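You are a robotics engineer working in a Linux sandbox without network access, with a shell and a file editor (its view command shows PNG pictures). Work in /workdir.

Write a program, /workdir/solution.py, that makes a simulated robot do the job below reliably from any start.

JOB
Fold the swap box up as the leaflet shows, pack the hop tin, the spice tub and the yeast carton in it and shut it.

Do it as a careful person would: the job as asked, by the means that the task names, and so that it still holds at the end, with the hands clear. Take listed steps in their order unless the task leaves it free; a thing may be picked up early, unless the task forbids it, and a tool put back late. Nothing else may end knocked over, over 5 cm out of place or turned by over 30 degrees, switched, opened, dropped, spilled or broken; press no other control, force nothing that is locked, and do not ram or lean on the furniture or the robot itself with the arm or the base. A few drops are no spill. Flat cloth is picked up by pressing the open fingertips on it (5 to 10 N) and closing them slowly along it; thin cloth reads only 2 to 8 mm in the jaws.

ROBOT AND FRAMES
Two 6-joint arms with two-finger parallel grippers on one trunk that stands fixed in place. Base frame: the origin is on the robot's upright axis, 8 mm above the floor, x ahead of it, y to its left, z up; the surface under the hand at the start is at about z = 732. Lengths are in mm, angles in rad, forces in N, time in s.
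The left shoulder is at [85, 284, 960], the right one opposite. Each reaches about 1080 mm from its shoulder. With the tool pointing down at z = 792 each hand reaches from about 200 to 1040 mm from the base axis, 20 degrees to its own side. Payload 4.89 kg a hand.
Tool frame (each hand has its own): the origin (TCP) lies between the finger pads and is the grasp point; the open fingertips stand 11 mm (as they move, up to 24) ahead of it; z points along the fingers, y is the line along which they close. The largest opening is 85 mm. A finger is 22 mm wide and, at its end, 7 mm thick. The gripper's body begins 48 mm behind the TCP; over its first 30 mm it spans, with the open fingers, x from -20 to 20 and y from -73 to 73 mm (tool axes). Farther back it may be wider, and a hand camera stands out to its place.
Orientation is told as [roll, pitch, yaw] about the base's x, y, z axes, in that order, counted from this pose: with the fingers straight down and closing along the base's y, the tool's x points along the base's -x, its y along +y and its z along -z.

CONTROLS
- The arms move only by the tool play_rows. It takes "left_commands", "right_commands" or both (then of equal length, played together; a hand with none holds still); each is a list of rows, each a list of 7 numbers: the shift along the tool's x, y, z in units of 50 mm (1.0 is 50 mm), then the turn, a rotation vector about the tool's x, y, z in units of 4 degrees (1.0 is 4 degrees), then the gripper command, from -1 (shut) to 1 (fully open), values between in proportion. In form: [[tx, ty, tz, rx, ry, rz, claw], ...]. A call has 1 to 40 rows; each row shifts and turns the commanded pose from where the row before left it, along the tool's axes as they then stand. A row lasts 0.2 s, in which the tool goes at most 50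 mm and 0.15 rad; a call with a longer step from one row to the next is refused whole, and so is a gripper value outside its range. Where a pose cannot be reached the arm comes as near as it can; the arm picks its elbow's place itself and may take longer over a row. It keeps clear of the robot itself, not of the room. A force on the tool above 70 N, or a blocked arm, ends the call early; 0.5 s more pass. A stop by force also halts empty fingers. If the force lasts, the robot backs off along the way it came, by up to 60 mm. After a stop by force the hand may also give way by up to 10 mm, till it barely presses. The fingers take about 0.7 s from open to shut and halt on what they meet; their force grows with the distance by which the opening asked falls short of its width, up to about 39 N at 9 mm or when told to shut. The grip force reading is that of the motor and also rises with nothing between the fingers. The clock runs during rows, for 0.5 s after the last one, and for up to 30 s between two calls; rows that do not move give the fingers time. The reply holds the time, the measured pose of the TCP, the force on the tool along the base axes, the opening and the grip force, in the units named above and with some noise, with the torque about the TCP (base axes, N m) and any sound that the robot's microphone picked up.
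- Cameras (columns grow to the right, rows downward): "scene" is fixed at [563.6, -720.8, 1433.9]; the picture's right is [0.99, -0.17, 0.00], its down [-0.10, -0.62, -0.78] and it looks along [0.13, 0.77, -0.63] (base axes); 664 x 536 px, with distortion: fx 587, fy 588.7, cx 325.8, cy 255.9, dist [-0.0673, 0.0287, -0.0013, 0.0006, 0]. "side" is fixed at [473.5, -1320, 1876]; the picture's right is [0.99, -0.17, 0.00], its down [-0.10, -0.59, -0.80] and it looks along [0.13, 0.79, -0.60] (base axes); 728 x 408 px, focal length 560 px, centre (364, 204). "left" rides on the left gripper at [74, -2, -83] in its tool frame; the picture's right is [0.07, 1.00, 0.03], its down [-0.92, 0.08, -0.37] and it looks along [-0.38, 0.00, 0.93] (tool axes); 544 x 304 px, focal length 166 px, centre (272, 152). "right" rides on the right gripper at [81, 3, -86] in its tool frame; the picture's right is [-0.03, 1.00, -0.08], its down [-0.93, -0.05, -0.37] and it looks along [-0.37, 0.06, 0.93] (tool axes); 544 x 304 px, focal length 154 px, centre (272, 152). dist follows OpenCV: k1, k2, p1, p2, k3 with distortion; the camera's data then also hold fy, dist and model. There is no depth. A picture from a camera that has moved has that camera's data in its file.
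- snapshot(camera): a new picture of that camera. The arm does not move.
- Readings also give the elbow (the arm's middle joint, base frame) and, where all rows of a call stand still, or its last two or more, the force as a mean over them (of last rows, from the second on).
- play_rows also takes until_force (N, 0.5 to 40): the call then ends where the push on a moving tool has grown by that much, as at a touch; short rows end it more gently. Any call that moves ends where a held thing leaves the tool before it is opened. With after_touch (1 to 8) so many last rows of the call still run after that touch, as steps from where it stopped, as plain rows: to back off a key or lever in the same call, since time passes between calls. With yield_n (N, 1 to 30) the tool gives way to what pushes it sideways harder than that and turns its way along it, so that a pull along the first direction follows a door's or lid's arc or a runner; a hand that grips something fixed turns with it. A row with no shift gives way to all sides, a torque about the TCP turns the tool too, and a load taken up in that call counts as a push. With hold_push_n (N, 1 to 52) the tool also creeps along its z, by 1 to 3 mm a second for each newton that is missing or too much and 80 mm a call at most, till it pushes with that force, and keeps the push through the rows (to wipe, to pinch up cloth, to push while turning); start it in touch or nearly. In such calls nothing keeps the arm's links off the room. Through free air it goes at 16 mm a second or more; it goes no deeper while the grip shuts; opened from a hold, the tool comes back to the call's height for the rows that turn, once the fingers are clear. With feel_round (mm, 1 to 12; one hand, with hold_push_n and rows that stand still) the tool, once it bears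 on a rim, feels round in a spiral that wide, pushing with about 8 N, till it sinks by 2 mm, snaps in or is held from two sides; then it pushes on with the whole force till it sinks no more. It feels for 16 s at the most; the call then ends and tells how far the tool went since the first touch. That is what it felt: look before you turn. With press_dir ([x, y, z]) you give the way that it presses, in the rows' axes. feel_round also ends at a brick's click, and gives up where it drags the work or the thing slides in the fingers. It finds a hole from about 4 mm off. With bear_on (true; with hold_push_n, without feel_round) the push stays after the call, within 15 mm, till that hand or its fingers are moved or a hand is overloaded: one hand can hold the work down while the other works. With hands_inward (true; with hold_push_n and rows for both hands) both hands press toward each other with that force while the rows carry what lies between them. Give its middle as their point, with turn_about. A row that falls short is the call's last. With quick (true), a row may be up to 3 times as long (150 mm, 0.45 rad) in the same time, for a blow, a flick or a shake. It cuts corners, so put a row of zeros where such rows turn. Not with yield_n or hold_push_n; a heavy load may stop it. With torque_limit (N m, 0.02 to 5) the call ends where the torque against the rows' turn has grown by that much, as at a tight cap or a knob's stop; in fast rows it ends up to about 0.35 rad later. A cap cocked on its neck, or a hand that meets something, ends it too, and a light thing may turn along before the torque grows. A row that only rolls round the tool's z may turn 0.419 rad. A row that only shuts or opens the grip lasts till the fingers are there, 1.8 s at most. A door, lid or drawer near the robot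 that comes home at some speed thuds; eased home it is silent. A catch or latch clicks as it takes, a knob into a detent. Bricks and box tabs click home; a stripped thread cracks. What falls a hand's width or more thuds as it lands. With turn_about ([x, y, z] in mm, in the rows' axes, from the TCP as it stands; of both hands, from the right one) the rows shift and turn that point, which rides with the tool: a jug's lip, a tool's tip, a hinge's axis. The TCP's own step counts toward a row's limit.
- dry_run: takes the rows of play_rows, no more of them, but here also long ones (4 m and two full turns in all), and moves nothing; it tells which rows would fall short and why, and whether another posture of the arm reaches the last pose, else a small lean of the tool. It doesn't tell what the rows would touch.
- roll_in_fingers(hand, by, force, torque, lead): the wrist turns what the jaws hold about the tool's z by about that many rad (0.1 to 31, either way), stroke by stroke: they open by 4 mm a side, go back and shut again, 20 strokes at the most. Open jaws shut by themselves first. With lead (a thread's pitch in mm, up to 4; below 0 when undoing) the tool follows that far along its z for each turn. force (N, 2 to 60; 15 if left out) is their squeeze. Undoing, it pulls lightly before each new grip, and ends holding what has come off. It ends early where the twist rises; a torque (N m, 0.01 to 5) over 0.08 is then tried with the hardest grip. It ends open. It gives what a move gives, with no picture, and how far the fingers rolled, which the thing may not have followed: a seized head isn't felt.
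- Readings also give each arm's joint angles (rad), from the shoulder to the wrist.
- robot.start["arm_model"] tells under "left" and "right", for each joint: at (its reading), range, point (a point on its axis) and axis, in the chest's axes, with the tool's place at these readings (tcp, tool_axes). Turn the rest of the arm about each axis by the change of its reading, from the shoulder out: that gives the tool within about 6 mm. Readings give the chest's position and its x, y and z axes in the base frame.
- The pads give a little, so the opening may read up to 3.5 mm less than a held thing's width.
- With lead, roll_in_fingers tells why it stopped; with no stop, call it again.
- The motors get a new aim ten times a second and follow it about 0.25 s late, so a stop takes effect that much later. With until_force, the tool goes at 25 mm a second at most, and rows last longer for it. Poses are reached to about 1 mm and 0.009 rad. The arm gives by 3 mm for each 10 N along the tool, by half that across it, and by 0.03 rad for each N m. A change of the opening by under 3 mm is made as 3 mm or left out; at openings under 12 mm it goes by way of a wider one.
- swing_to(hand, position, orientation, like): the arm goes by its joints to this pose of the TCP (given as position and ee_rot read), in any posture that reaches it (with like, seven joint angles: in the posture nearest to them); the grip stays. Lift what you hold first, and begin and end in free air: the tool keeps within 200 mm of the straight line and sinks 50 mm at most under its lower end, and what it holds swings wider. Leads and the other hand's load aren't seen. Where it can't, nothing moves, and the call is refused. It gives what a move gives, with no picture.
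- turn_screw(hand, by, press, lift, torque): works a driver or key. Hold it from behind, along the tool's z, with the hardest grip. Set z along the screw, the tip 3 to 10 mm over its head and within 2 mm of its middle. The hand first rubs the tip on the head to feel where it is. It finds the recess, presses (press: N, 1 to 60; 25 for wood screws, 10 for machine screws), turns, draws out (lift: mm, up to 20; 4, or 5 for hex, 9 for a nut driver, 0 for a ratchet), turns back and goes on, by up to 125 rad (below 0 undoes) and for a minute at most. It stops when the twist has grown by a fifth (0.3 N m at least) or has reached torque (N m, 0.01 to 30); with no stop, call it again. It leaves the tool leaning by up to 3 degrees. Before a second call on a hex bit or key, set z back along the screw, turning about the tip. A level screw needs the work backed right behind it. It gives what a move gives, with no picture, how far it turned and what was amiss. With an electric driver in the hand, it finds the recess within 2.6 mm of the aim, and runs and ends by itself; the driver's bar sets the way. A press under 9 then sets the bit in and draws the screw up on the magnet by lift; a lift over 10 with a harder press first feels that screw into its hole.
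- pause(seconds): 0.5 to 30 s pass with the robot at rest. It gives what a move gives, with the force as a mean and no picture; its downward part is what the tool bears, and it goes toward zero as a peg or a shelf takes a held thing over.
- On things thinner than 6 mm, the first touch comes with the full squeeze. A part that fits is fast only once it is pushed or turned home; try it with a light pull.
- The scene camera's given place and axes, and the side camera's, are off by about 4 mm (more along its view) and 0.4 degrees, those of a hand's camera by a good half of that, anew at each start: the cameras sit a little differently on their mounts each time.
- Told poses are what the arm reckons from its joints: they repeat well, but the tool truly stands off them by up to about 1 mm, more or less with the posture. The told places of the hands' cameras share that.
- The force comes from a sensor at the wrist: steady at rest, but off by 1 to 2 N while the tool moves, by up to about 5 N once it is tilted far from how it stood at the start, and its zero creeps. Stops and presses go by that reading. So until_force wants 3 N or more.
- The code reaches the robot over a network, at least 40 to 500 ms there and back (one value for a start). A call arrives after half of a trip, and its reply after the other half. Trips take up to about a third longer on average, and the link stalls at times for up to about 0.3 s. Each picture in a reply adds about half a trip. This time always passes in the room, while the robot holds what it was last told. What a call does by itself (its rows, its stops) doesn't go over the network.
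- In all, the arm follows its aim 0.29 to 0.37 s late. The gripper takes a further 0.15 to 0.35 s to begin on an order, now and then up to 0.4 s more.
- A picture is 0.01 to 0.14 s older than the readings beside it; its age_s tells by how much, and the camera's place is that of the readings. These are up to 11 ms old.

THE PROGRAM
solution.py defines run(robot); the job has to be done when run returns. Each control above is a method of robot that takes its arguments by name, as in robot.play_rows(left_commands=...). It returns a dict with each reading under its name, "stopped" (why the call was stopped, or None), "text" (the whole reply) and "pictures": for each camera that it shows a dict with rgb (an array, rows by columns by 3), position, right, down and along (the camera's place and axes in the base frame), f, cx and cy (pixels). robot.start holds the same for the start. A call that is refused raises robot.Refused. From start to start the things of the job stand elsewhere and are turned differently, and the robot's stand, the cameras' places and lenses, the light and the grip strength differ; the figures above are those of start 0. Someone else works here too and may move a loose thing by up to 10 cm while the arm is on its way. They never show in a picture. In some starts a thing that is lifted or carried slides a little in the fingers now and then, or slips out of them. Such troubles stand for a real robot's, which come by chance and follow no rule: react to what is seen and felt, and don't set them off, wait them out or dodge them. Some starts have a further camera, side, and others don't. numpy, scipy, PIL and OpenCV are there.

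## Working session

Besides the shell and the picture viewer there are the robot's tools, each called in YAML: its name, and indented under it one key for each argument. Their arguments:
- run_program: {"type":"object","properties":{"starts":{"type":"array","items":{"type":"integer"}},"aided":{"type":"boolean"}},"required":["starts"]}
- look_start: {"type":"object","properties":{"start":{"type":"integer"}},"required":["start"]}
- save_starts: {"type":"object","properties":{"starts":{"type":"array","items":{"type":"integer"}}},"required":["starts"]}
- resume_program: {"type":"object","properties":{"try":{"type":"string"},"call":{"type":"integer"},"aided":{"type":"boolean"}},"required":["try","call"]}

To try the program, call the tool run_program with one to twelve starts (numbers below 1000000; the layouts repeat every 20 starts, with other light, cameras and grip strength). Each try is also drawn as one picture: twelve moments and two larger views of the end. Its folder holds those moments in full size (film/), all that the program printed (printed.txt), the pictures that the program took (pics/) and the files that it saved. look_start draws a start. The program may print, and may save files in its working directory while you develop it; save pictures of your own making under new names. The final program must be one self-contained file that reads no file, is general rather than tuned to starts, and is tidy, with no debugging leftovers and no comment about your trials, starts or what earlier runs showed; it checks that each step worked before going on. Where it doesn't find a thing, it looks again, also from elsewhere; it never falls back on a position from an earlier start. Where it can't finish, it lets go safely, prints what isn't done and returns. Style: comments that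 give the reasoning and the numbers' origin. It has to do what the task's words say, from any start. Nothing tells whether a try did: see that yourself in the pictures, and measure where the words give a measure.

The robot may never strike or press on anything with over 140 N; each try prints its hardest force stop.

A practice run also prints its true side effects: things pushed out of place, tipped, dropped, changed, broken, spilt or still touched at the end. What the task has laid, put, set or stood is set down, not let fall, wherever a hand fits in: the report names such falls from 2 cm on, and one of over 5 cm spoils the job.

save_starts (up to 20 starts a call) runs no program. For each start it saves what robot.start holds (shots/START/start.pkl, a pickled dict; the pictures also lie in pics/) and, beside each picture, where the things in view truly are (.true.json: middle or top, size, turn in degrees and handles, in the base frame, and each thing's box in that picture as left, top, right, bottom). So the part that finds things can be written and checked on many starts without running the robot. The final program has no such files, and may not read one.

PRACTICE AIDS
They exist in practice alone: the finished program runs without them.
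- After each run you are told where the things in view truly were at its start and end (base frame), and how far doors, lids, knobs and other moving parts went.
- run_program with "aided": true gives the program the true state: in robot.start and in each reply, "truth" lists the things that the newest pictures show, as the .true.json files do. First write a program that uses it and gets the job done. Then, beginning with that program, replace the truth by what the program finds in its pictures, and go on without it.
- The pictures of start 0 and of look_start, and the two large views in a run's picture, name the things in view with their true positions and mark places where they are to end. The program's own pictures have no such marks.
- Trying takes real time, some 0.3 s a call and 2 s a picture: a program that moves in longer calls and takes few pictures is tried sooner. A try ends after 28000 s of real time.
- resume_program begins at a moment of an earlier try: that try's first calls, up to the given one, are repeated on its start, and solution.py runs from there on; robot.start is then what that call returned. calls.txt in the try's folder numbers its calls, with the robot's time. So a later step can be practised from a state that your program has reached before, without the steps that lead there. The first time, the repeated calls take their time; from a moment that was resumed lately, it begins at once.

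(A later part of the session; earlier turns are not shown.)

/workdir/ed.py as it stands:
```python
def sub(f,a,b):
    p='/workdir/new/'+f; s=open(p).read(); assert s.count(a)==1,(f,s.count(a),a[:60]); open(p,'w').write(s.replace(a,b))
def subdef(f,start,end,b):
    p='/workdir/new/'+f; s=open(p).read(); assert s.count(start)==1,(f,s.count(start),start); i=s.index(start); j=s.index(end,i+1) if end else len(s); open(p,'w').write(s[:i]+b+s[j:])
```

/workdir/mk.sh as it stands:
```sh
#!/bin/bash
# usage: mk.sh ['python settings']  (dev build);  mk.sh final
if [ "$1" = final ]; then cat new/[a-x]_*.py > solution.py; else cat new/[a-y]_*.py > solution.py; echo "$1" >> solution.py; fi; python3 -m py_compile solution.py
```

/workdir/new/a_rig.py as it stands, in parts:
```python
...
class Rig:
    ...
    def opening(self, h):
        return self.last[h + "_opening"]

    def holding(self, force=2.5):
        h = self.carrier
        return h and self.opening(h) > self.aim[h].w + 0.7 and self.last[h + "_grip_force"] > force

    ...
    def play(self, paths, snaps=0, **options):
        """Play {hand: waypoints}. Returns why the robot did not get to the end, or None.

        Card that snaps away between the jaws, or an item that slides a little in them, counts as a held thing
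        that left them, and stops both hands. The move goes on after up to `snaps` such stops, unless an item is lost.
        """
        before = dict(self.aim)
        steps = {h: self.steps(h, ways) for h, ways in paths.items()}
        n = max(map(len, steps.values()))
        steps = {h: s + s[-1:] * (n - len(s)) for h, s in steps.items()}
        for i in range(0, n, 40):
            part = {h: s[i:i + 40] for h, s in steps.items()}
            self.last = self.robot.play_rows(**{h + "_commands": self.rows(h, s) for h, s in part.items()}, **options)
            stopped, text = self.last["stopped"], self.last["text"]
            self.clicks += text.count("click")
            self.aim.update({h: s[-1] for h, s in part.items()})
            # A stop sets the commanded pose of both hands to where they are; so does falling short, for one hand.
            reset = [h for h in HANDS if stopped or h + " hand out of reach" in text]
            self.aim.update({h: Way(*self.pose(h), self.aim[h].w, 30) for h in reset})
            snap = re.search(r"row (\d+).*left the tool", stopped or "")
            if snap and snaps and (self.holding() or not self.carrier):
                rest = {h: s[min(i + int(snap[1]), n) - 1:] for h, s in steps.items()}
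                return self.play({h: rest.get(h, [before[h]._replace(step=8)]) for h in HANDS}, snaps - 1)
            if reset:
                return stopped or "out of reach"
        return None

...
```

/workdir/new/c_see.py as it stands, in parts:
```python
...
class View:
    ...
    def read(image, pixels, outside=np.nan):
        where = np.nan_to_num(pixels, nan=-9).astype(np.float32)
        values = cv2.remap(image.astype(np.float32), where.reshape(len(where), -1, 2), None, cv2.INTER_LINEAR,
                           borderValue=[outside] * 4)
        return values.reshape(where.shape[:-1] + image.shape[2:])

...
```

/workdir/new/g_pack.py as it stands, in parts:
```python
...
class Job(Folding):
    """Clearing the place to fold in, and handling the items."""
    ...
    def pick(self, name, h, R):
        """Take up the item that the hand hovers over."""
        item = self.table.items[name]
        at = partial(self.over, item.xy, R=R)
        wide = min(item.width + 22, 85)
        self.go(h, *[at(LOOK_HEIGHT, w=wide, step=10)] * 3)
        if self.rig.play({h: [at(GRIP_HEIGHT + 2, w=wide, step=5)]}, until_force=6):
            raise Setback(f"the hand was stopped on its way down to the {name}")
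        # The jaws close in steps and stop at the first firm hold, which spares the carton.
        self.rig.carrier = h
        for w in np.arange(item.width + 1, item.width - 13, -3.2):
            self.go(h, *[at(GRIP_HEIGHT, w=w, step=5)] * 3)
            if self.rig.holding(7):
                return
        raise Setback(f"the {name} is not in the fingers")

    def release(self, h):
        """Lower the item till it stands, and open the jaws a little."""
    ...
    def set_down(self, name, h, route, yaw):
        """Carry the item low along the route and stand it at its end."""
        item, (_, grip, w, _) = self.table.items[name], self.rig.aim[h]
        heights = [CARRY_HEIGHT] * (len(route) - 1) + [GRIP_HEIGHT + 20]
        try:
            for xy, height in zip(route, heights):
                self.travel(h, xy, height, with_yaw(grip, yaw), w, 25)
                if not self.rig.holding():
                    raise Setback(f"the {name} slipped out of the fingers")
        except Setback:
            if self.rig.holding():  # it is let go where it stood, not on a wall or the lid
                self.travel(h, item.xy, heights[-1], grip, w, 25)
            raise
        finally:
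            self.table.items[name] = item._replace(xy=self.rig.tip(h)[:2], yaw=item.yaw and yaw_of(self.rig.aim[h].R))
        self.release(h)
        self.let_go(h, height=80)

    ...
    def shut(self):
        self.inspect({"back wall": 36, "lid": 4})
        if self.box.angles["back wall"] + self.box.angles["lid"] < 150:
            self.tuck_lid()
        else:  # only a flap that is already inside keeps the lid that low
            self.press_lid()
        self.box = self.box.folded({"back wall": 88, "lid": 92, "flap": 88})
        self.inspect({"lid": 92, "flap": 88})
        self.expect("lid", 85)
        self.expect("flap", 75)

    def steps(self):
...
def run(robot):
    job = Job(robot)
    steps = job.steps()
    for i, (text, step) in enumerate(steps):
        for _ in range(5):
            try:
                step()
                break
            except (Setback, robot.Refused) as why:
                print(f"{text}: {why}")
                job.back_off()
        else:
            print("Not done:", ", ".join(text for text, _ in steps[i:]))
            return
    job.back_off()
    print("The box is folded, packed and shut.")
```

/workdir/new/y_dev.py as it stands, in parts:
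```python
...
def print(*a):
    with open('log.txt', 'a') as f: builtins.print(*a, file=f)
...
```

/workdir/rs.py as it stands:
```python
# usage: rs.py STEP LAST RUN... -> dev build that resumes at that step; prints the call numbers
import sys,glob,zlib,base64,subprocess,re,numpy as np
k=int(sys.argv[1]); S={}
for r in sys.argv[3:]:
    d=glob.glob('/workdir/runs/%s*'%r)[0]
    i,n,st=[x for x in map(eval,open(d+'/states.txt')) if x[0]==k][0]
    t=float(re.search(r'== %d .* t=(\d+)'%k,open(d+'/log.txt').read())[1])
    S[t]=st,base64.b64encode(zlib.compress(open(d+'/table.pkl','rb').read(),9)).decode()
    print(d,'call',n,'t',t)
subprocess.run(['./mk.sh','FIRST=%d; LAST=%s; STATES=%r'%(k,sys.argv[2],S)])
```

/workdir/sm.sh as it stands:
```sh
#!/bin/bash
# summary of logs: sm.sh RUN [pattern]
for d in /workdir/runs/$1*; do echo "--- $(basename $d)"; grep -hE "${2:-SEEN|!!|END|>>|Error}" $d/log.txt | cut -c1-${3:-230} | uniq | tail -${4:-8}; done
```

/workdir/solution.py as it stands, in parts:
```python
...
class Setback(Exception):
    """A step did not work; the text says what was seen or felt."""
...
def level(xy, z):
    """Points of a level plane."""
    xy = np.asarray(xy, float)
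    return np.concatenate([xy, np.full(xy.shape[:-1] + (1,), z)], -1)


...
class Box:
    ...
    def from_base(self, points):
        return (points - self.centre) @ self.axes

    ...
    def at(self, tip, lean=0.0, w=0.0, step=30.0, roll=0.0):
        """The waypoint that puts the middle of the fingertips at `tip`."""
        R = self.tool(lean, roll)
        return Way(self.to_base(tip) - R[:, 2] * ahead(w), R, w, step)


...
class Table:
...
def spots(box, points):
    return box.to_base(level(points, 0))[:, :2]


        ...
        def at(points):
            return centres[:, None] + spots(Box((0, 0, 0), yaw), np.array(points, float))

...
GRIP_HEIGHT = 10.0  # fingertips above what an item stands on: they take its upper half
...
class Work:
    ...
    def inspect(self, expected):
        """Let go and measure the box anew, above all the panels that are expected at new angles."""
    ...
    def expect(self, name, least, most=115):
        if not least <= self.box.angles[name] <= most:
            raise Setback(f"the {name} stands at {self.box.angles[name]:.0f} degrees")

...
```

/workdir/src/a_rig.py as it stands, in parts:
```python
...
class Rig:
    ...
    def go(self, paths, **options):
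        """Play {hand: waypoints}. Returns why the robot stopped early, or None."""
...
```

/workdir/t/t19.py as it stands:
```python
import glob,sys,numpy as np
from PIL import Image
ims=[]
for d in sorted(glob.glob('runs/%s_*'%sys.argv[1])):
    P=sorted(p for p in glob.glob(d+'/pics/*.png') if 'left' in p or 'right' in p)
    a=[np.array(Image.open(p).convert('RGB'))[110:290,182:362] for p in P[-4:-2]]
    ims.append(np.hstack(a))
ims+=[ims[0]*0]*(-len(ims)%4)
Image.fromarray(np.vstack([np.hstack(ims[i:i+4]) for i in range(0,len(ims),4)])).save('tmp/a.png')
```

```bash
cd /workdir; for d in runs/061_*; do echo "$d: $(cat $d/printed.txt | cut -c1-170 | tr '\n' '|')"; done; python3 t/t19.py 061
```

```text
runs/061_start220: make room round the blank: stopped in row 5 (right hand): the held thing left the tool; the commanded pose is now the measured one|pack the yeast carton: stopped in row 3 (right hand): the held thing left the tool; the commanded pose is now the measured one|shut the lid: the flap stands at 64 degrees|The box is folded, packed and shut.|
runs/061_start221: The box is folded, packed and shut.|
runs/061_start222: The box is folded, packed and shut.|
runs/061_start223: shut the lid: the flap stands at 64 degrees|The box is folded, packed and shut.|
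runs/061_start224: The box is folded, packed and shut.|
runs/061_start225: pack the yeast carton: stopped in row 7 (left hand): the held thing left the tool; the commanded pose is now the measured one|The box is folded, packed and shut.|
runs/061_start226: The box is folded, packed and shut.|
runs/061_start229: The box is folded, packed and shut.|
runs/061_start230: pack the yeast carton: stopped in row 10 (left hand): the held thing left the tool; the commanded pose is now the measured one|The box is folded, packed and shut.|
runs/061_start231: pack the spice tub: stopped in row 3 (left hand): the held thing left the tool; the commanded pose is now the measured one|The box is folded, packed and shut.|
runs/061_start232: The box is folded, packed and shut.|
```

```bash
cd /workdir; for s in 225 230 220; do echo $s; awk '{printf "%s:%s:%s ", $1,$2,substr($4,1,2)}' runs/061_start$s/calls.txt | if [ $s = 220 ]; then cut -d' ' -f24-62; else rev | cut -d' ' -f28-66 | rev; fi; echo; done; ls runs/061_start225/pics/*.png | tail -14 | xargs -n1 basename | tr '\n' ' '; ls runs/061_start230/pics/*.png | tail -14 | xargs -n1 basename | tr '\n' ' '
```

```text
225

230

220
24:57.6:pl 25:59.1:pl 26:60.7:pl 27:62.8:pl 28:64.7:pa 29:67.0:pl 30:70.9:pl 31:74.6:pl 32:74.9:sn 33:75.4:sn 34:78.2:pl 35:80.3:pl 36:82.5:pl 37:83.8:pl 38:85.4:pl 39:97.7:pl 40:103.0:pl 41:104.7:pa 42:105.0:sn 43:112.0:pl 44:112.3:sn 45:114.5:pl 46:117.5:pl 47:119.2:pa 48:119.5:sn 49:121.4:pa 50:121.9:sn 51:123.7:pl 52:126.7:pl 53:128.2:pl 54:129.7:pl 55:134.0:pl 56:136.5:pl 57:138.4:pl 58:140.2:pl 59:144.2:pl 60:147.4:pl 61:147.7:sn 62:148.2:sn

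258_left.png 262_right.png 264_right.png 276_right.png 280_left.png 282_left.png 295_left.png 299_left.png 301_left.png 312_left.png 314_left.png 315_right.png 335_left.png 336_right.png 289_right.png 293_right.png 295_right.png 307_right.png 311_left.png 313_left.png 326_left.png 330_left.png 332_left.png 344_left.png 346_left.png 347_right.png 367_left.png 368_right.png bash: rev: command not found
bash: rev: command not found
bash: rev: command not found
bash: rev: command not found
```

View /workdir/tmp/a.png

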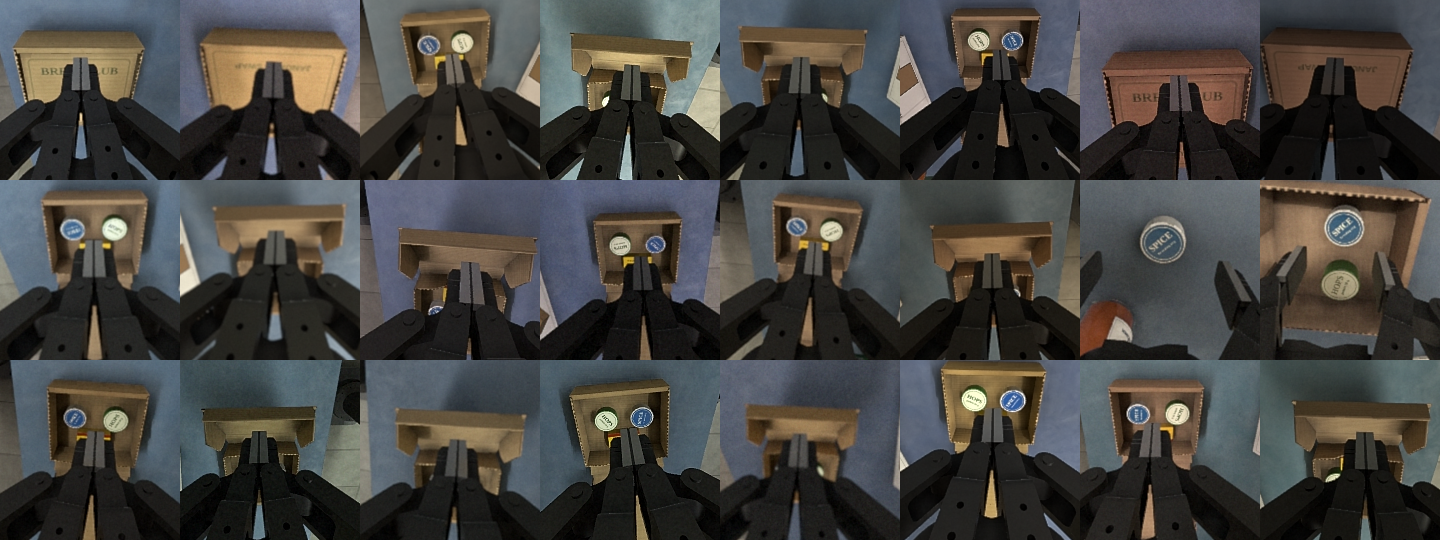

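```bash
cd /workdir && python3 - <<'EOF'
import cv2,numpy as np,glob
rows=[]
P=sorted(glob.glob('runs/061_start220/pics/*_right.png')); print([p[-13:-10] for p in P[:12]])
for s,ns in ((225,['282_left','295_left','301_left']),(230,['313_left','326_left','332_left'])):
    rows.append(np.hstack([cv2.imread('runs/061_start%d/pics/%s.png'%(s,n))[:260,100:444] for n in ns]))
cv2.imwrite('tmp/a.png',np.vstack(rows))
for s in (225,230,231):
    L=[l.split() for l in open('runs/061_start%d/calls.txt'%s)]
    print(s,' '.join('%s:%s%s'%(l[0],l[1],l[3][1]) for l in L[-62:-40]))
EOF
```

```text
['000', '005', '008', '014', '027', '029', '043', '056', '059', '064', '066', '081']
225 233:569.2l 234:570.7l 235:570.8n 236:576.1l 237:579.0l 238:580.4a 239:580.5n 240:582.1a 241:582.2n 242:583.6l 243:586.3l 244:587.5l 245:588.8l 246:591.7l 247:593.5l 248:595.1a 249:596.8l 250:598.5l 251:601.0l 252:602.4a 253:602.5n 254:604.3l
230 258:657.3l 259:657.5n 260:662.3l 261:665.8l 262:667.4a 263:667.6n 264:669.4a 265:669.7n 266:671.4l 267:674.2l 268:675.7l 269:677.2l 270:679.0l 271:681.8l 272:683.6a 273:686.3l 274:688.2l 275:690.8l 276:692.4a 277:692.6n 278:694.7l 279:696.6l
231 226:565.4n 227:567.4l 228:569.1l 229:570.5a 230:570.5n 231:572.0a 232:572.0n 233:573.4l 234:576.2l 235:577.5l 236:578.9l 237:580.6l 238:584.5l 239:589.0l 240:592.2l 241:594.2l 242:595.9l 243:597.5l 244:597.5n 245:602.9l 246:606.3l 247:607.6a
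```

View /workdir/tmp/a.png

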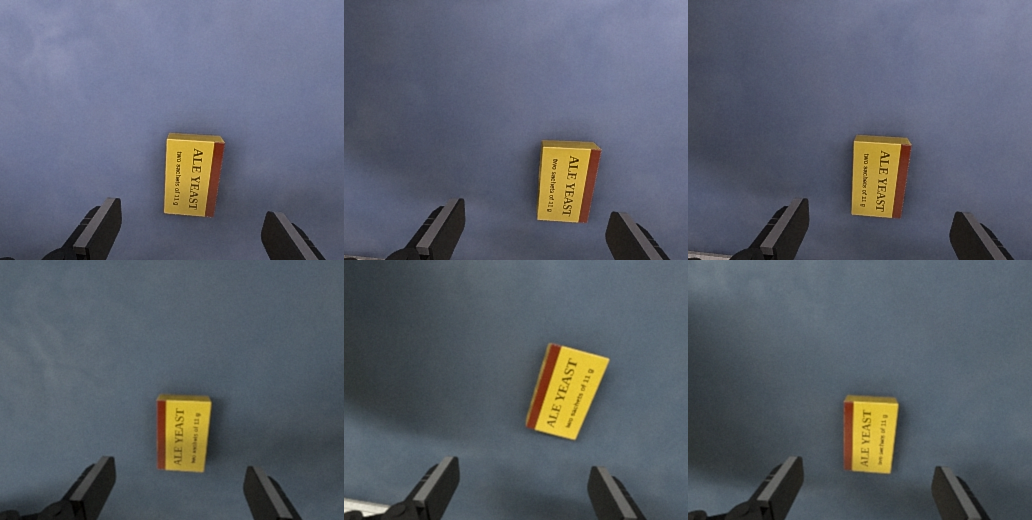

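```bash
cd /workdir && cat > /tmp/e6.py <<'EOF'
exec(open('/workdir/ed.py').read())
sub('a_rig.py','''    def holding(self, force=2.5):
        h = self.carrier
        return h and self.opening(h)''','''    def holding(self, h, force=2.5):
        return self.opening(h)''')
sub('a_rig.py','(self.holding() or not self.carrier)','(not self.carrier or self.holding(self.carrier))')
sub('g_pack.py','''        self.rig.carrier = h
        for w in''','''        for w in''')
sub('g_pack.py','''            if self.rig.holding(7):
                return
''','''            if self.rig.holding(h, 7):
                self.rig.carrier = h
                return
        self.go(h, *[at(GRIP_HEIGHT, w=wide)] * 3)
''')
sub('g_pack.py','if not self.rig.holding():','if not self.rig.holding(h):')
sub('g_pack.py','if self.rig.holding():  #','if self.rig.holding(h):  #')
sub('g_pack.py','''            if self.rig.holding():
                self.release(self.rig.carrier, 0)
''','''            if self.rig.carrier and self.rig.holding(self.rig.carrier):
                self.release(self.rig.carrier)
''')
sub('g_pack.py','''        self.inspect({"lid": 92, "flap": 88})
        self.expect("lid", 85)
        self.expect("flap", 75)
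''','''        self.inspect({"lid": 92})
        self.expect("lid", 85)  # with its flap outside, it would have sprung up
''')
EOF
python3 /tmp/e6.py; ./mk.sh final; cat > t/sig.py <<'EOF'
import ast,inspect,runpy,builtins,collections
src=open('/workdir/solution.py').read(); G=runpy.run_path('/workdir/solution.py'); T=ast.parse(src)
M=collections.defaultdict(list)
for c in [v for v in G.values() if inspect.isclass(v) and v.__module__=='<run_path>']:
    for n,f in vars(c).items():
        if inspect.isfunction(f): M[n].append(f)
def ok(f,c,extra):
    if any(isinstance(a,ast.Starred) for a in c.args) or any(k.arg is None for k in c.keywords): return True
    try: inspect.signature(f).bind(*[0]*(len(c.args)+extra),**{k.arg:0 for k in c.keywords}); return True
    except TypeError: return False
stored={n.attr for n in ast.walk(T) if isinstance(n,ast.Attribute) and isinstance(n.ctx,ast.Store)}
for c in ast.walk(T):
    if isinstance(c,ast.Call):
        if isinstance(c.func,ast.Attribute) and c.func.attr in M and not any(ok(f,c,1) for f in M[c.func.attr]): print('ARGS',c.lineno,ast.unparse(c)[:80])
        if isinstance(c.func,ast.Name) and getattr(G.get(c.func.id),'__module__','')=='<run_path>' and c.func.id!='Setback' and not ok(G[c.func.id],c,0): print('ARGS',c.lineno,ast.unparse(c)[:80])
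    if isinstance(c,ast.Attribute) and ast.unparse(c.value) in ('self','self.rig','self.box','self.table','job') and c.attr not in M and c.attr not in stored: print('ATTR',c.lineno,c.attr)
import symtable
def walk(t):
    for s in t.get_symbols():
        if s.is_global() and s.is_referenced() and s.get_name() not in G and not hasattr(builtins,s.get_name()): print('UNDEF',t.get_name(),s.get_name())
    for ch in t.get_children(): walk(ch)
walk(symtable.symtable(src,'s','exec'))
import re
for n in list(M)+[k for k in G if not k.startswith('__')]:
    if len(re.findall(r'\b%s\b'%n,src))<2 and not n.startswith('_'): print('UNUSED',n)
for f in ast.walk(T):
    if isinstance(f,ast.FunctionDef):
        names=[n for n in ast.walk(f) if isinstance(n,ast.Name)]
        for v in ({n.id for n in names if isinstance(n.ctx,ast.Store)}|{a.arg for a in f.args.args})-{n.id for n in names if isinstance(n.ctx,ast.Load)}-{'_','self'}: print('UNREAD',f.name,v)
print('longest line',max(map(len,src.split('\n'))))
EOF
python3 t/sig.py; sed -n '/^def likeliest/,/^def fit_folded/p' new/c_see.py
```

```text
ATTR 402 read
ATTR 403 read
ATTR 374 read
ATTR 394 read
UNDEF top name
UNDEF top panel
UNDEF top points
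UNUSED run
longest line 129
def likeliest(views, boxes):
    """The first of these boxes whose outline holds about the most card and the least table."""
    weights = [v.card_or_table() for v in views]
    scores = np.array([sum((v.silhouette(box) * w).sum() for v, w in zip(views, weights)) for box in boxes])
    return boxes[np.argmax(scores > scores.max() - 130)]  # an ear, the smallest panel, covers some 500 pixels


def fit_folded(views, box, names):
```

```bash
cd /workdir && python3 - <<'EOF'
exec(open('/workdir/ed.py').read())
sub('g_pack.py','except (Setback, robot.Refused) as why:','except (Setback, robot.Refused, ValueError) as why:  # the last: a picture with nothing to fit')
EOF
python3 rs.py 12 99 060_start217; cat >> solution.py <<'EOF'
_travel = Job.travel
def travel(self, h, xy, height, R, w, step=40.0):
    if self.rig.carrier and np.abs(self.box.from_base(level(xy, 0))[:2]).max() < 60:
        k = SHOWN['k'] = SHOWN.get('k', 0) + 1
        if k == 1: raise Setback('forced while holding')
        if k == 3:   # let the tub go just outside the wall
            self.rig.carrier = None; self.go(h, *[self.rig.aim[h]._replace(w=70)] * 3); self.go(h, *[self.rig.aim[h]._replace(w=w)] * 3); self.rig.carrier = h; raise Setback('forced slip at gate')
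        if k == 5:   # let the carton go inside, short of its place
            _travel(self, h, spots(self.box, [(14, 40)])[0], 44, R, w, step)
            self.rig.carrier = None; self.go(h, *[self.rig.aim[h]._replace(w=52)] * 3); self.go(h, *[self.rig.aim[h]._replace(w=w)] * 3); self.rig.carrier = h; raise Setback('forced slip inside')
    _travel(self, h, xy, height, R, w, step)
Job.travel = travel
EOF
```

```text
/workdir/runs/060_start217 call 201 t 506.0
```

resume_program:
  try: "060_start217"
  call: 201
  aided: true

```text
start 217: the program ran to its end; ended at 755 s after 127 calls; force stops 0; side effects: none; picture: runs/062_start217/film.png
truly, at the start (base frame, mm): swap box middle [470.0, 146.0, 743.0], turned -164.0 degrees; hop tin middle [484.0, -231.0, 753.0], turned -18.0 degrees; swap box inside top [471.0, 145.0, 744.0], turned -164.0 degrees; spice tub middle [440.0, 473.0, 753.0], turned 88.0 degrees; yeast carton middle [324.0, 394.0, 751.0], turned -31.0 degrees; swap box lid middle [527.0, -57.0, 743.0], turned to 0.0 degrees (shut 90.0, open 0.0); swap box inner wall middle [425.0, 308.0, 743.0], turned to -0.0 degrees (shut 90.0, open 0.0); swap box left lid wing middle [627.0, -33.0, 743.0], turned to 0.0 degrees (shut 90.0, open 0.0); swap box back wall middle [500.0, 42.0, 743.0], turned to -0.0 degrees (shut 90.0, open 0.0); swap box wall top middle [433.0, 279.0, 743.0], turned to -0.0 degrees (shut 90.0, open 0.0); swap box lid flap middle [554.0, -152.0, 743.0], turned to 0.0 degrees (shut 90.0, open 0.0); swap box left back ear middle [608.0, 73.0, 743.0], turned to 0.0 degrees (shut 90.0, open 0.0); swap box left front ear middle [550.0, 280.0, 743.0], turned to -0.0 degrees (shut 90.0, open 0.0);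 swap box right lid wing middle [430.0, -88.0, 743.0], turned to 0.0 degrees (shut 90.0, open 0.0); swap box front wall middle [441.0, 250.0, 743.0], turned to -0.0 degrees (shut 90.0, open 0.0); swap box right back ear middle [391.0, 12.0, 743.0], turned to 0.0 degrees (shut 90.0, open 0.0)
truly, at the end (base frame, mm): swap box middle [558.0, 198.0, 743.0], turned -178.0 degrees; hop tin middle [599.0, 209.0, 756.0], turned -15.0 degrees; swap box inside top [558.0, 196.0, 744.0], turned -178.0 degrees; spice tub middle [513.0, 207.0, 756.0], turned 90.0 degrees; yeast carton middle [557.0, 151.0, 754.0], turned 2.0 degrees; swap box wall top middle [556.0, 276.0, 796.0], turned to 94.7 degrees (shut 90.0, open 0.0); swap box lid middle [558.0, 191.0, 792.0], turned to 94.7 degrees (shut 90.0, open 0.0); swap box back wall middle [561.0, 115.0, 769.0], turned to 87.8 degrees (shut 90.0, open 0.0); swap box front wall middle [556.0, 279.0, 769.0], turned to 89.5 degrees (shut 90.0, open 0.0); swap box inner wall middle [556.0, 272.0, 769.0], turned to 84.5 degrees (shut 90.0, open 0.0); swap box lid flap middle [556.0, 268.0, 767.0], turned to 85.0 degrees (shut 90.0, open 0.0); swap box right back ear middle [503.0, 118.0, 769.0], turned to 89.5 degrees (shut 90.0, open 0.0); swap box left back ear middle [618.0, 121.0, 769.0], turned to 89.5 degrees (shut 90.0, open 0.0); swap box right front ear middle [499.0, 274.0, 769.0], turned to 89.6 degrees (shut 90.0, open 0.0); swap box left front ear middle [613.0, 278.0, 769.0], turned to 89.6 degrees (shut 90.0, open 0.0); swap box right lid wing middle [478.0, 191.0, 772.0], turned to 96.0 degrees (shut 90.0, open 0.0)
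truly, parts that move: swap box lid turns from 90 (shut) to 0 (open) degrees: 0 at the start, 0 to 94.7 on the way, 94.7 at the end; swap box inner wall turns from 90 (shut) to 0 (open) degrees: -0 at the start, -1.4 to 111.2 on the way, 84.5 at the end; swap box left lid wing turns from 90 (shut) to 0 (open) degrees: 0 at the start, 0 to 160 on the way, 94.3 at the end; swap box back wall turns from 90 (shut) to 0 (open) degrees: -0 at the start, -0.1 to 90.5 on the way, 87.8 at the end; swap box wall top turns from 90 (shut) to 0 (open) degrees: -0 at the start, -0 to 97.8 on the way, 94.7 at the end; swap box lid flap turns from 90 (shut) to 0 (open) degrees: 0 at the start, 0 to 99 on the way, 85 at the end; swap box left back ear turns from 90 (shut) to 0 (open) degrees: 0 at the start, -42.7 to 145.5 on the way, 89.5 at the end; swap box left front ear turns from 90 (shut) to 0 (open) degrees: -0 at the start, -42.7 to 146 on the way, 89.6 at the end
```

```bash
cd /workdir && ./sm.sh 062 '!!|END|thud|limit|release|Error|^==' 200 40 | sed -E 's/\[ +/[/g; s/ +/ /g'
```

```text
--- 062_start217
== 12 pack the hop tin #0 t=506
!! SETBACK forced while holding
#14 544s back_off/release K [85.5 428.8 8.4] [-0.2 -0.1 0.2] w56.0/18
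#15 545s back_off/release K [85.6 428.7 10.4] [-0.3 -0.1 0.2] w64.6/0
== 12 pack the hop tin #16 t=548
#29 575s pack/set_down/release K [-41.9 -10.8 11.5] [-0.1 -0.5 0.5] w56.0/18
#30 577s pack/set_down/release K [-41.9 -10.8 13.5] [0.4 -0.4 0.2] w64.3/0
== 13 pack the spice tub #32 t=578
!! SETBACK forced slip at gate
== 13 pack the spice tub #48 t=612
#65 638s pack/set_down/release F [39.9 -10.9 10.9] [0.6 -0. -0.8] w49.6/18
#66 640s pack/set_down/release F [39.9 -10.9 12.6] [0.7 0.2 -0.8] w58.2/0
== 14 pack the yeast carton #68 t=641
!! SETBACK forced slip inside
== 14 pack the yeast carton #85 t=672
#98 694s pack/set_down/release F [0.3 44.9 8.2] [-0.3 -1.3 -0.8] w42.2/10
#99 696s pack/set_down/release F [0.4 44.9 9.5] [-0.2 -1.5 -0.9] w50.6/0
== 15 shut the lid #101 t=697
END t=755 real=248 bw=88 fbe=90 ffe=90 fs=90 fwg=94 f=85 fw=90 iw=84 l=95 nbe=90 nfe=90 ns=90 nwg=96 wt=95 hop [-41. -10. 13.] t0 spi [45. -11. 13.] t0 yea [3. 47. 11.] t0
```

```bash
cd /workdir && ./mk.sh final && cp solution.py solution_063.py.txt && grep -c "DEV ONLY" solution.py; python3 t/sig.py | grep -E "ARGS|UNREAD"
```

```text
0
```

run_program:
  starts: [233,234,235,236,237,238,239,240,243,247,248,251]

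```text
start 233: the program ran to its end; ended at 675 s after 285 calls; force stops 0; side effects: none; picture: runs/063_start233/film.png
truly, at the start (base frame, mm): swap box middle [591.0, 248.0, 739.0], turned -172.0 degrees; hop tin middle [370.0, 385.0, 748.0], turned 153.0 degrees; swap box inside top [591.0, 246.0, 741.0], turned -172.0 degrees; spice tub middle [658.0, -179.0, 749.0], turned -128.0 degrees; yeast carton middle [311.0, 591.0, 747.0], turned 19.0 degrees; swap box inner wall middle [568.0, 414.0, 739.0], turned to -0.0 degrees (shut 90.0, open 0.0); swap box right front ear middle [464.0, 339.0, 739.0], turned to -0.0 degrees (shut 90.0, open 0.0); swap box wall top middle [572.0, 385.0, 739.0], turned to -0.0 degrees (shut 90.0, open 0.0); swap box front wall middle [576.0, 355.0, 739.0], turned to -0.0 degrees (shut 90.0, open 0.0); swap box right lid wing middle [518.0, 22.0, 739.0], turned to 0.0 degrees (shut 90.0, open 0.0); swap box right back ear middle [493.0, 126.0, 739.0], turned to 0.0 degrees (shut 90.0, open 0.0); swap box lid middle [619.0, 39.0, 739.0], turned to 0.0 degrees (shut 90.0, open 0.0); winter ale bottle middle [636.0, 732.0, 854.0], turned 104.0 degrees; swap box back wall middle [605.0, 141.0, 739.0], turned to -0.0 degrees (shut 90.0, open 0.0); swap box right side middle [479.0, 233.0, 739.0], turned to -0.0 degrees (shut 90.0, open 0.0); swap box lid flap middle [633.0, -59.0, 739.0], turned to 0.0 degrees (shut 90.0, open 0.0)
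truly, at the end (base frame, mm): swap box middle [558.0, 228.0, 739.0], turned -165.0 degrees; hop tin middle [595.0, 248.0, 751.0], turned 167.0 degrees; swap box inside top [558.0, 227.0, 741.0], turned -165.0 degrees; spice tub middle [515.0, 229.0, 752.0], turned -113.0 degrees; yeast carton middle [571.0, 183.0, 750.0], turned 15.0 degrees; swap box wall top middle [538.0, 304.0, 792.0], turned to 94.8 degrees (shut 90.0, open 0.0); swap box lid middle [560.0, 221.0, 789.0], turned to 94.7 degrees (shut 90.0, open 0.0); swap box back wall middle [579.0, 148.0, 766.0], turned to 87.8 degrees (shut 90.0, open 0.0); swap box front wall middle [537.0, 307.0, 766.0], turned to 89.5 degrees (shut 90.0, open 0.0); swap box inner wall middle [539.0, 300.0, 765.0], turned to 84.4 degrees (shut 90.0, open 0.0); swap box lid flap middle [540.0, 296.0, 763.0], turned to 85.0 degrees (shut 90.0, open 0.0); swap box right back ear middle [523.0, 138.0, 766.0], turned to 89.5 degrees (shut 90.0, open 0.0); swap box right front ear middle [483.0, 290.0, 766.0], turned to 89.6 degrees (shut 90.0, open 0.0); swap box left front ear middle [594.0, 319.0, 766.0], turned to 89.6 degrees (shut 90.0, open 0.0); swap box left back ear middle [633.0, 167.0, 766.0], turned to 89.5 degrees (shut 90.0, open 0.0); swap box right lid wing middle [482.0, 204.0, 768.0], turned to 95.5 degrees (shut 90.0, open 0.0)
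truly, parts that move: swap box inner wall turns from 90 (shut) to 0 (open) degrees: -0 at the start, -1.4 to 111.5 on the way, 84.4 at the end; swap box right front ear turns from 90 (shut) to 0 (open) degrees: -0 at the start, -57.8 to 144.9 on the way, 89.6 at the end; swap box wall top turns from 90 (shut) to 0 (open) degrees: -0 at the start, -0 to 98 on the way, 94.8 at the end; swap box front wall turns from 90 (shut) to 0 (open) degrees: -0 at the start, -0 to 90.5 on the way, 89.5 at the end; swap box right lid wing turns from 90 (shut) to 0 (open) degrees: 0 at the start, 0 to 162.6 on the way, 95.5 at the end; swap box right back ear turns from 90 (shut) to 0 (open) degrees: 0 at the start, -57.8 to 147.8 on the way, 89.5 at the end; swap box lid turns from 90 (shut) to 0 (open) degrees: 0 at the start, 0 to 94.7 on the way, 94.7 at the end; swap box back wall turns from 90 (shut) to 0 (open) degrees: -0 at the start, -0.1 to 90.5 on the way, 87.8 at the end
pack the hop tin: stopped in row 1 (left hand): the held thing left the tool; the commanded pose is now the measured one
The box is folded, packed and shut.

start 234: the program ran to its end; ended at 682 s after 274 calls; force stops 0; side effects: none; picture: runs/063_start234/film.png
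truly, at the start (base frame, mm): swap box middle [807.0, 32.0, 750.0], turned 161.0 degrees; hop tin middle [686.0, -365.0, 759.0], turned -156.0 degrees; swap box inside top [806.0, 30.0, 751.0], turned 161.0 degrees; spice tub middle [725.0, 265.0, 759.0], turned 43.0 degrees; yeast carton middle [884.0, 394.0, 759.0], turned 170.0 degrees; swap box right lid wing middle [640.0, -137.0, 750.0], turned to 0.0 degrees (shut 90.0, open 0.0); swap box right back ear middle [665.0, -33.0, 750.0], turned to 0.0 degrees (shut 90.0, open 0.0); swap box lid middle [738.0, -168.0, 750.0], turned to 0.0 degrees (shut 90.0, open 0.0); swap box lid flap middle [705.0, -261.0, 750.0], turned to 0.0 degrees (shut 90.0, open 0.0); swap box back wall middle [771.0, -70.0, 750.0], turned to -0.0 degrees (shut 90.0, open 0.0); swap box right front ear middle [735.0, 170.0, 750.0], turned to -0.0 degrees (shut 90.0, open 0.0); swap box right side middle [700.0, 69.0, 750.0], turned to -0.0 degrees (shut 90.0, open 0.0); swap box left lid wing middle [833.0, -204.0, 750.0], turned to 0.0 degrees (shut 90.0, open 0.0); swap box inner wall middle [862.0, 190.0, 750.0], turned to -0.0 degrees (shut 90.0, open 0.0); swap box wall top middle [852.0, 162.0, 750.0], turned to -0.0 degrees (shut 90.0, open 0.0); swap box front wall middle [842.0, 134.0, 750.0], turned to -0.0 degrees (shut 90.0, open 0.0)
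truly, at the end (base frame, mm): swap box middle [660.0, -3.0, 750.0], turned 154.0 degrees; hop tin middle [704.0, -13.0, 762.0], turned 164.0 degrees; swap box inside top [659.0, -4.0, 751.0], turned 154.0 degrees; spice tub middle [627.0, 23.0, 762.0], turned 16.0 degrees; yeast carton middle [641.0, -47.0, 762.0], turned 154.0 degrees; swap box wall top middle [694.0, 68.0, 802.0], turned to 94.8 degrees (shut 90.0, open 0.0); swap box lid middle [657.0, -9.0, 799.0], turned to 94.7 degrees (shut 90.0, open 0.0); swap box front wall middle [696.0, 71.0, 776.0], turned to 89.5 degrees (shut 90.0, open 0.0); swap box back wall middle [623.0, -77.0, 776.0], turned to 87.8 degrees (shut 90.0, open 0.0); swap box inner wall middle [693.0, 64.0, 776.0], turned to 84.5 degrees (shut 90.0, open 0.0); swap box lid flap middle [691.0, 60.0, 774.0], turned to 85.0 degrees (shut 90.0, open 0.0); swap box right front ear middle [643.0, 93.0, 776.0], turned to 89.6 degrees (shut 90.0, open 0.0); swap box left front ear middle [746.0, 43.0, 776.0], turned to 89.6 degrees (shut 90.0, open 0.0); swap box right back ear middle [574.0, -48.0, 776.0], turned to 89.5 degrees (shut 90.0, open 0.0); swap box left back ear middle [677.0, -98.0, 776.0], turned to 89.5 degrees (shut 90.0, open 0.0); swap box right lid wing middle [586.0, 29.0, 779.0], turned to 94.5 degrees (shut 90.0, open 0.0)
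truly, parts that move: swap box right lid wing turns from 90 (shut) to 0 (open) degrees: 0 at the start, 0 to 160.6 on the way, 94.5 at the end; swap box right back ear turns from 90 (shut) to 0 (open) degrees: 0 at the start, -54.6 to 146.8 on the way, 89.5 at the end; swap box lid turns from 90 (shut) to 0 (open) degrees: 0 at the start, 0 to 94.7 on the way, 94.7 at the end; swap box lid flap turns from 90 (shut) to 0 (open) degrees: 0 at the start, 0 to 97.5 on the way, 85 at the end; swap box back wall turns from 90 (shut) to 0 (open) degrees: -0 at the start, -0.1 to 90.5 on the way, 87.8 at the end; swap box right front ear turns from 90 (shut) to 0 (open) degrees: -0 at the start, -54.6 to 146.8 on the way, 89.6 at the end; swap box right side turns from 90 (shut) to 0 (open) degrees: -0 at the start, -0 to 153.6 on the way, 89.9 at the end; swap box left lid wing turns from 90 (shut) to 0 (open) degrees: 0 at the start, 0 to 161.4 on the way, 95.2 at the end
The box is folded, packed and shut.

start 235: the program ran to its end; ended at 794 s after 290 calls; force stops 0; side effects: none; picture: runs/063_start235/film.png
truly, at the start (base frame, mm): swap box middle [708.0, -20.0, 735.0], turned 154.0 degrees; hop tin middle [655.0, 341.0, 745.0], turned 135.0 degrees; swap box inside top [708.0, -22.0, 736.0], turned 154.0 degrees; spice tub middle [502.0, -425.0, 745.0], turned 45.0 degrees; yeast carton middle [801.0, 363.0, 743.0], turned 92.0 degrees; swap box left lid wing middle [707.0, -258.0, 735.0], turned to 0.0 degrees (shut 90.0, open 0.0); swap box lid middle [616.0, -210.0, 735.0], turned to 0.0 degrees (shut 90.0, open 0.0); swap box lid flap middle [573.0, -299.0, 735.0], turned to 0.0 degrees (shut 90.0, open 0.0); swap box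 left back ear middle [763.0, -166.0, 735.0], turned to 0.0 degrees (shut 90.0, open 0.0); swap box back wall middle [661.0, -117.0, 735.0], turned to -0.0 degrees (shut 90.0, open 0.0); swap box right lid wing middle [522.0, -168.0, 735.0], turned to 0.0 degrees (shut 90.0, open 0.0); swap box left side middle [810.0, -70.0, 735.0], turned to -0.0 degrees (shut 90.0, open 0.0); swap box right back ear middle [560.0, -67.0, 735.0], turned to 0.0 degrees (shut 90.0, open 0.0); swap box right front ear middle [654.0, 126.0, 735.0], turned to -0.0 degrees (shut 90.0, open 0.0); screen cleaner middle [524.0, -608.0, 803.0], turned 169.0 degrees; swap box inner wall middle [782.0, 131.0, 735.0], turned to -0.0 degrees (shut 90.0, open 0.0)
truly, at the end (base frame, mm): swap box middle [676.0, 33.0, 735.0], turned 170.0 degrees; hop tin middle [716.0, 34.0, 748.0], turned 125.0 degrees; swap box inside top [676.0, 31.0, 736.0], turned 170.0 degrees; yeast carton middle [669.0, -13.0, 746.0], turned 170.0 degrees; swap box wall top middle [689.0, 110.0, 788.0], turned to 94.8 degrees (shut 90.0, open 0.0); swap box lid middle [675.0, 26.0, 785.0], turned to 94.7 degrees (shut 90.0, open 0.0); swap box front wall middle [690.0, 114.0, 762.0], turned to 89.5 degrees (shut 90.0, open 0.0); swap box back wall middle [662.0, -48.0, 762.0], turned to 87.8 degrees (shut 90.0, open 0.0); swap box inner wall middle [689.0, 107.0, 761.0], turned to 84.4 degrees (shut 90.0, open 0.0); swap box lid flap middle [688.0, 102.0, 759.0], turned to 85.0 degrees (shut 90.0, open 0.0); swap box right front ear middle [633.0, 120.0, 761.0], turned to 89.6 degrees (shut 90.0, open 0.0); swap box left front ear middle [746.0, 101.0, 762.0], turned to 89.6 degrees (shut 90.0, open 0.0); swap box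 right back ear middle [606.0, -34.0, 761.0], turned to 89.5 degrees (shut 90.0, open 0.0); swap box left lid wing middle [754.0, 15.0, 764.0], turned to 94.8 degrees (shut 90.0, open 0.0); swap box right lid wing middle [596.0, 42.0, 764.0], turned to 94.1 degrees (shut 90.0, open 0.0); swap box right side middle [591.0, 48.0, 762.0], turned to 90.0 degrees (shut 90.0, open 0.0)
truly, parts that move: swap box left lid wing turns from 90 (shut) to 0 (open) degrees: 0 at the start, 0 to 160.9 on the way, 94.8 at the end; swap box lid turns from 90 (shut) to 0 (open) degrees: 0 at the start, 0 to 94.7 on the way, 94.7 at the end; swap box lid flap turns from 90 (shut) to 0 (open) degrees: 0 at the start, 0 to 97.6 on the way, 85 at the end; swap box left back ear turns from 90 (shut) to 0 (open) degrees: 0 at the start, -32.7 to 145.3 on the way, 89.5 at the end; swap box back wall turns from 90 (shut) to 0 (open) degrees: -0 at the start, -0.1 to 90.5 on the way, 87.8 at the end; swap box right lid wing turns from 90 (shut) to 0 (open) degrees: 0 at the start, 0 to 159.6 on the way, 94.1 at the end; swap box left side turns from 90 (shut) to 0 (open) degrees: -0 at the start, -0 to 148 on the way, 89.8 at the end; swap box right back ear turns from 90 (shut) to 0 (open) degrees: 0 at the start, -50.3 to 146.9 on the way, 89.5 at the end
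The box is folded, packed and shut.

start 236: the program ran to its end; ended at 746 s after 306 calls; force stops 0; side effects: none; picture: runs/063_start236/film.png
truly, at the start (base frame, mm): swap box middle [537.0, 129.0, 744.0], turned -120.0 degrees; hop tin middle [398.0, 395.0, 753.0], turned 167.0 degrees; swap box inside top [539.0, 128.0, 745.0], turned -120.0 degrees; spice tub middle [598.0, 482.0, 753.0], turned 92.0 degrees; yeast carton middle [493.0, -191.0, 753.0], turned -32.0 degrees; swap box right back ear middle [573.0, -23.0, 744.0], turned to 0.0 degrees (shut 90.0, open 0.0); swap box right lid wing middle [670.0, -69.0, 744.0], turned to 0.0 degrees (shut 90.0, open 0.0); swap box right side middle [480.0, 31.0, 744.0], turned to -0.0 degrees (shut 90.0, open 0.0); swap box back wall middle [631.0, 74.0, 744.0], turned to -0.0 degrees (shut 90.0, open 0.0); swap box lid middle [719.0, 21.0, 744.0], turned to 0.0 degrees (shut 90.0, open 0.0); swap box left front ear middle [502.0, 280.0, 744.0], turned to -0.0 degrees (shut 90.0, open 0.0); swap box right front ear middle [387.0, 86.0, 744.0], turned to -0.0 degrees (shut 90.0, open 0.0); swap box lid flap middle [804.0, -28.0, 744.0], turned to 0.0 degrees (shut 90.0, open 0.0); swap box left back ear middle [687.0, 171.0, 744.0], turned to 0.0 degrees (shut 90.0, open 0.0); swap box inner wall middle [393.0, 214.0, 744.0], turned to -0.0 degrees (shut 90.0, open 0.0); swap box front wall middle [444.0, 183.0, 744.0], turned to -0.0 degrees (shut 90.0, open 0.0)
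truly, at the end (base frame, mm): swap box middle [598.0, 188.0, 744.0], turned -169.0 degrees; hop tin middle [635.0, 206.0, 756.0], turned -141.0 degrees; swap box inside top [599.0, 187.0, 745.0], turned -169.0 degrees; spice tub middle [558.0, 192.0, 756.0], turned 102.0 degrees; yeast carton middle [609.0, 142.0, 756.0], turned 11.0 degrees; swap box wall top middle [584.0, 266.0, 796.0], turned to 94.7 degrees (shut 90.0, open 0.0); swap box lid middle [600.0, 182.0, 793.0], turned to 94.7 degrees (shut 90.0, open 0.0); swap box front wall middle [583.0, 269.0, 770.0], turned to 89.5 degrees (shut 90.0, open 0.0); swap box back wall middle [614.0, 107.0, 770.0], turned to 87.8 degrees (shut 90.0, open 0.0); swap box inner wall middle [585.0, 262.0, 770.0], turned to 84.5 degrees (shut 90.0, open 0.0); swap box lid flap middle [585.0, 257.0, 768.0], turned to 85.0 degrees (shut 90.0, open 0.0); swap box right front ear middle [528.0, 255.0, 770.0], turned to 89.6 degrees (shut 90.0, open 0.0); swap box right back ear middle [557.0, 101.0, 770.0], turned to 89.5 degrees (shut 90.0, open 0.0); swap box left front ear middle [640.0, 276.0, 770.0], turned to 89.6 degrees (shut 90.0, open 0.0); swap box left back ear middle [669.0, 122.0, 770.0], turned to 89.5 degrees (shut 90.0, open 0.0); swap box right lid wing middle [521.0, 169.0, 773.0], turned to 95.5 degrees (shut 90.0, open 0.0)
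truly, parts that move: swap box right back ear turns from 90 (shut) to 0 (open) degrees: 0 at the start, -52.8 to 147 on the way, 89.5 at the end; swap box right lid wing turns from 90 (shut) to 0 (open) degrees: 0 at the start, 0 to 162.4 on the way, 95.5 at the end; swap box right side turns from 90 (shut) to 0 (open) degrees: -0 at the start, -0 to 153.1 on the way, 89.9 at the end; swap box back wall turns from 90 (shut) to 0 (open) degrees: -0 at the start, -0.1 to 90.5 on the way, 87.8 at the end; swap box lid turns from 90 (shut) to 0 (open) degrees: 0 at the start, 0 to 94.7 on the way, 94.7 at the end; swap box left front ear turns from 90 (shut) to 0 (open) degrees: -0 at the start, -47.5 to 146.1 on the way, 89.6 at the end; swap box right front ear turns from 90 (shut) to 0 (open) degrees: -0 at the start, -52.8 to 145.4 on the way, 89.6 at the end; swap box lid flap turns from 90 (shut) to 0 (open) degrees: 0 at the start, 0 to 101.6 on the way, 85 at the end
pack the hop tin: stopped in row 3 (left hand): the held thing left the tool; the commanded pose is now the measured one
The box is folded, packed and shut.

start 237: the program ran to its end; ended at 725 s after 276 calls; force stops 0; side effects: none; picture: runs/063_start237/film.png
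truly, at the start (base frame, mm): swap box middle [470.0, 146.0, 743.0], turned -164.0 degrees; hop tin middle [484.0, -231.0, 753.0], turned -18.0 degrees; swap box inside top [471.0, 145.0, 744.0], turned -164.0 degrees; spice tub middle [440.0, 473.0, 753.0], turned 88.0 degrees; yeast carton middle [324.0, 395.0, 751.0], turned -31.0 degrees; swap box back wall middle [500.0, 42.0, 743.0], turned to -0.0 degrees (shut 90.0, open 0.0); swap box lid middle [527.0, -57.0, 743.0], turned to 0.0 degrees (shut 90.0, open 0.0); swap box left lid wing middle [627.0, -33.0, 743.0], turned to 0.0 degrees (shut 90.0, open 0.0); swap box left back ear middle [608.0, 73.0, 743.0], turned to 0.0 degrees (shut 90.0, open 0.0); swap box lid flap middle [554.0, -152.0, 743.0], turned to 0.0 degrees (shut 90.0, open 0.0); swap box right lid wing middle [430.0, -88.0, 743.0], turned to 0.0 degrees (shut 90.0, open 0.0); swap box right back ear middle [391.0, 12.0, 743.0], turned to 0.0 degrees (shut 90.0, open 0.0); swap box left side middle [579.0, 177.0, 743.0], turned to -0.0 degrees (shut 90.0, open 0.0); swap box inner wall middle [425.0, 308.0, 743.0], turned to -0.0 degrees (shut 90.0, open 0.0); swap box wall top middle [433.0, 279.0, 743.0], turned to -0.0 degrees (shut 90.0, open 0.0); swap box left front ear middle [550.0, 280.0, 743.0], turned to -0.0 degrees (shut 90.0, open 0.0)
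truly, at the end (base frame, mm): swap box middle [561.0, 197.0, 743.0], turned -176.0 degrees; hop tin middle [598.0, 208.0, 756.0], turned -14.0 degrees; swap box inside top [561.0, 195.0, 744.0], turned -176.0 degrees; spice tub middle [519.0, 203.0, 756.0], turned 92.0 degrees; yeast carton middle [567.0, 151.0, 754.0], turned 4.0 degrees; swap box wall top middle [555.0, 275.0, 796.0], turned to 94.4 degrees (shut 90.0, open 0.0); swap box lid middle [562.0, 190.0, 792.0], turned to 94.7 degrees (shut 90.0, open 0.0); swap box front wall middle [555.0, 278.0, 769.0], turned to 89.5 degrees (shut 90.0, open 0.0); swap box back wall middle [567.0, 114.0, 769.0], turned to 87.8 degrees (shut 90.0, open 0.0); swap box inner wall middle [556.0, 271.0, 769.0], turned to 84.8 degrees (shut 90.0, open 0.0); swap box lid flap middle [556.0, 267.0, 767.0], turned to 85.0 degrees (shut 90.0, open 0.0); swap box right front ear middle [498.0, 271.0, 769.0], turned to 89.6 degrees (shut 90.0, open 0.0); swap box left front ear middle [612.0, 279.0, 769.0], turned to 89.6 degrees (shut 90.0, open 0.0); swap box right back ear middle [510.0, 114.0, 769.0], turned to 89.5 degrees (shut 90.0, open 0.0); swap box left back ear middle [624.0, 123.0, 769.0], turned to 89.5 degrees (shut 90.0, open 0.0); swap box right lid wing middle [482.0, 186.0, 772.0], turned to 95.5 degrees (shut 90.0, open 0.0)
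truly, parts that move: swap box back wall turns from 90 (shut) to 0 (open) degrees: -0 at the start, -0.1 to 90.5 on the way, 87.8 at the end; swap box lid turns from 90 (shut) to 0 (open) degrees: 0 at the start, 0 to 94.7 on the way, 94.7 at the end; swap box left lid wing turns from 90 (shut) to 0 (open) degrees: 0 at the start, 0 to 160.1 on the way, 94.5 at the end; swap box left back ear turns from 90 (shut) to 0 (open) degrees: 0 at the start, -45.8 to 145.6 on the way, 89.5 at the end; swap box lid flap turns from 90 (shut) to 0 (open) degrees: 0 at the start, 0 to 98 on the way, 85 at the end; swap box right lid wing turns from 90 (shut) to 0 (open) degrees: 0 at the start, 0 to 162.2 on the way, 95.5 at the end; swap box right back ear turns from 90 (shut) to 0 (open) degrees: 0 at the start, -54.5 to 147.8 on the way, 89.5 at the end; swap box left side turns from 90 (shut) to 0 (open) degrees: -0 at the start, -0 to 151.2 on the way, 89.8 at the end
The box is folded, packed and shut.

start 238: the program ran to its end; ended at 808 s after 270 calls; force stops 0; side effects: none; picture: runs/063_start238/film.png
truly, at the start (base frame, mm): swap box middle [572.0, 1.0, 739.0], turned -28.0 degrees; hop tin middle [764.0, 314.0, 748.0], turned -52.0 degrees; swap box inside top [573.0, 2.0, 740.0], turned -28.0 degrees; spice tub middle [608.0, 481.0, 748.0], turned 0.0 degrees; yeast carton middle [399.0, -281.0, 747.0], turned -127.0 degrees; swap box lid flap middle [717.0, 274.0, 739.0], turned to 0.0 degrees (shut 90.0, open 0.0); swap box left lid wing middle [582.0, 238.0, 739.0], turned to 0.0 degrees (shut 90.0, open 0.0); swap box lid middle [671.0, 187.0, 739.0], turned to 0.0 degrees (shut 90.0, open 0.0); swap box right front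 ear middle [622.0, -147.0, 739.0], turned to -0.0 degrees (shut 90.0, open 0.0); swap box left back ear middle [523.0, 148.0, 739.0], turned to 0.0 degrees (shut 90.0, open 0.0); swap box right lid wing middle [763.0, 142.0, 739.0], turned to 0.0 degrees (shut 90.0, open 0.0); swap box back wall middle [623.0, 96.0, 739.0], turned to -0.0 degrees (shut 90.0, open 0.0); swap box inner wall middle [494.0, -148.0, 739.0], turned to -0.0 degrees (shut 90.0, open 0.0); swap box wall top middle [508.0, -122.0, 739.0], turned to -0.0 degrees (shut 90.0, open 0.0); swap box front wall middle [522.0, -95.0, 739.0], turned to -0.0 degrees (shut 90.0, open 0.0); swap box right side middle [672.0, -52.0, 739.0], turned to -0.0 degrees (shut 90.0, open 0.0)
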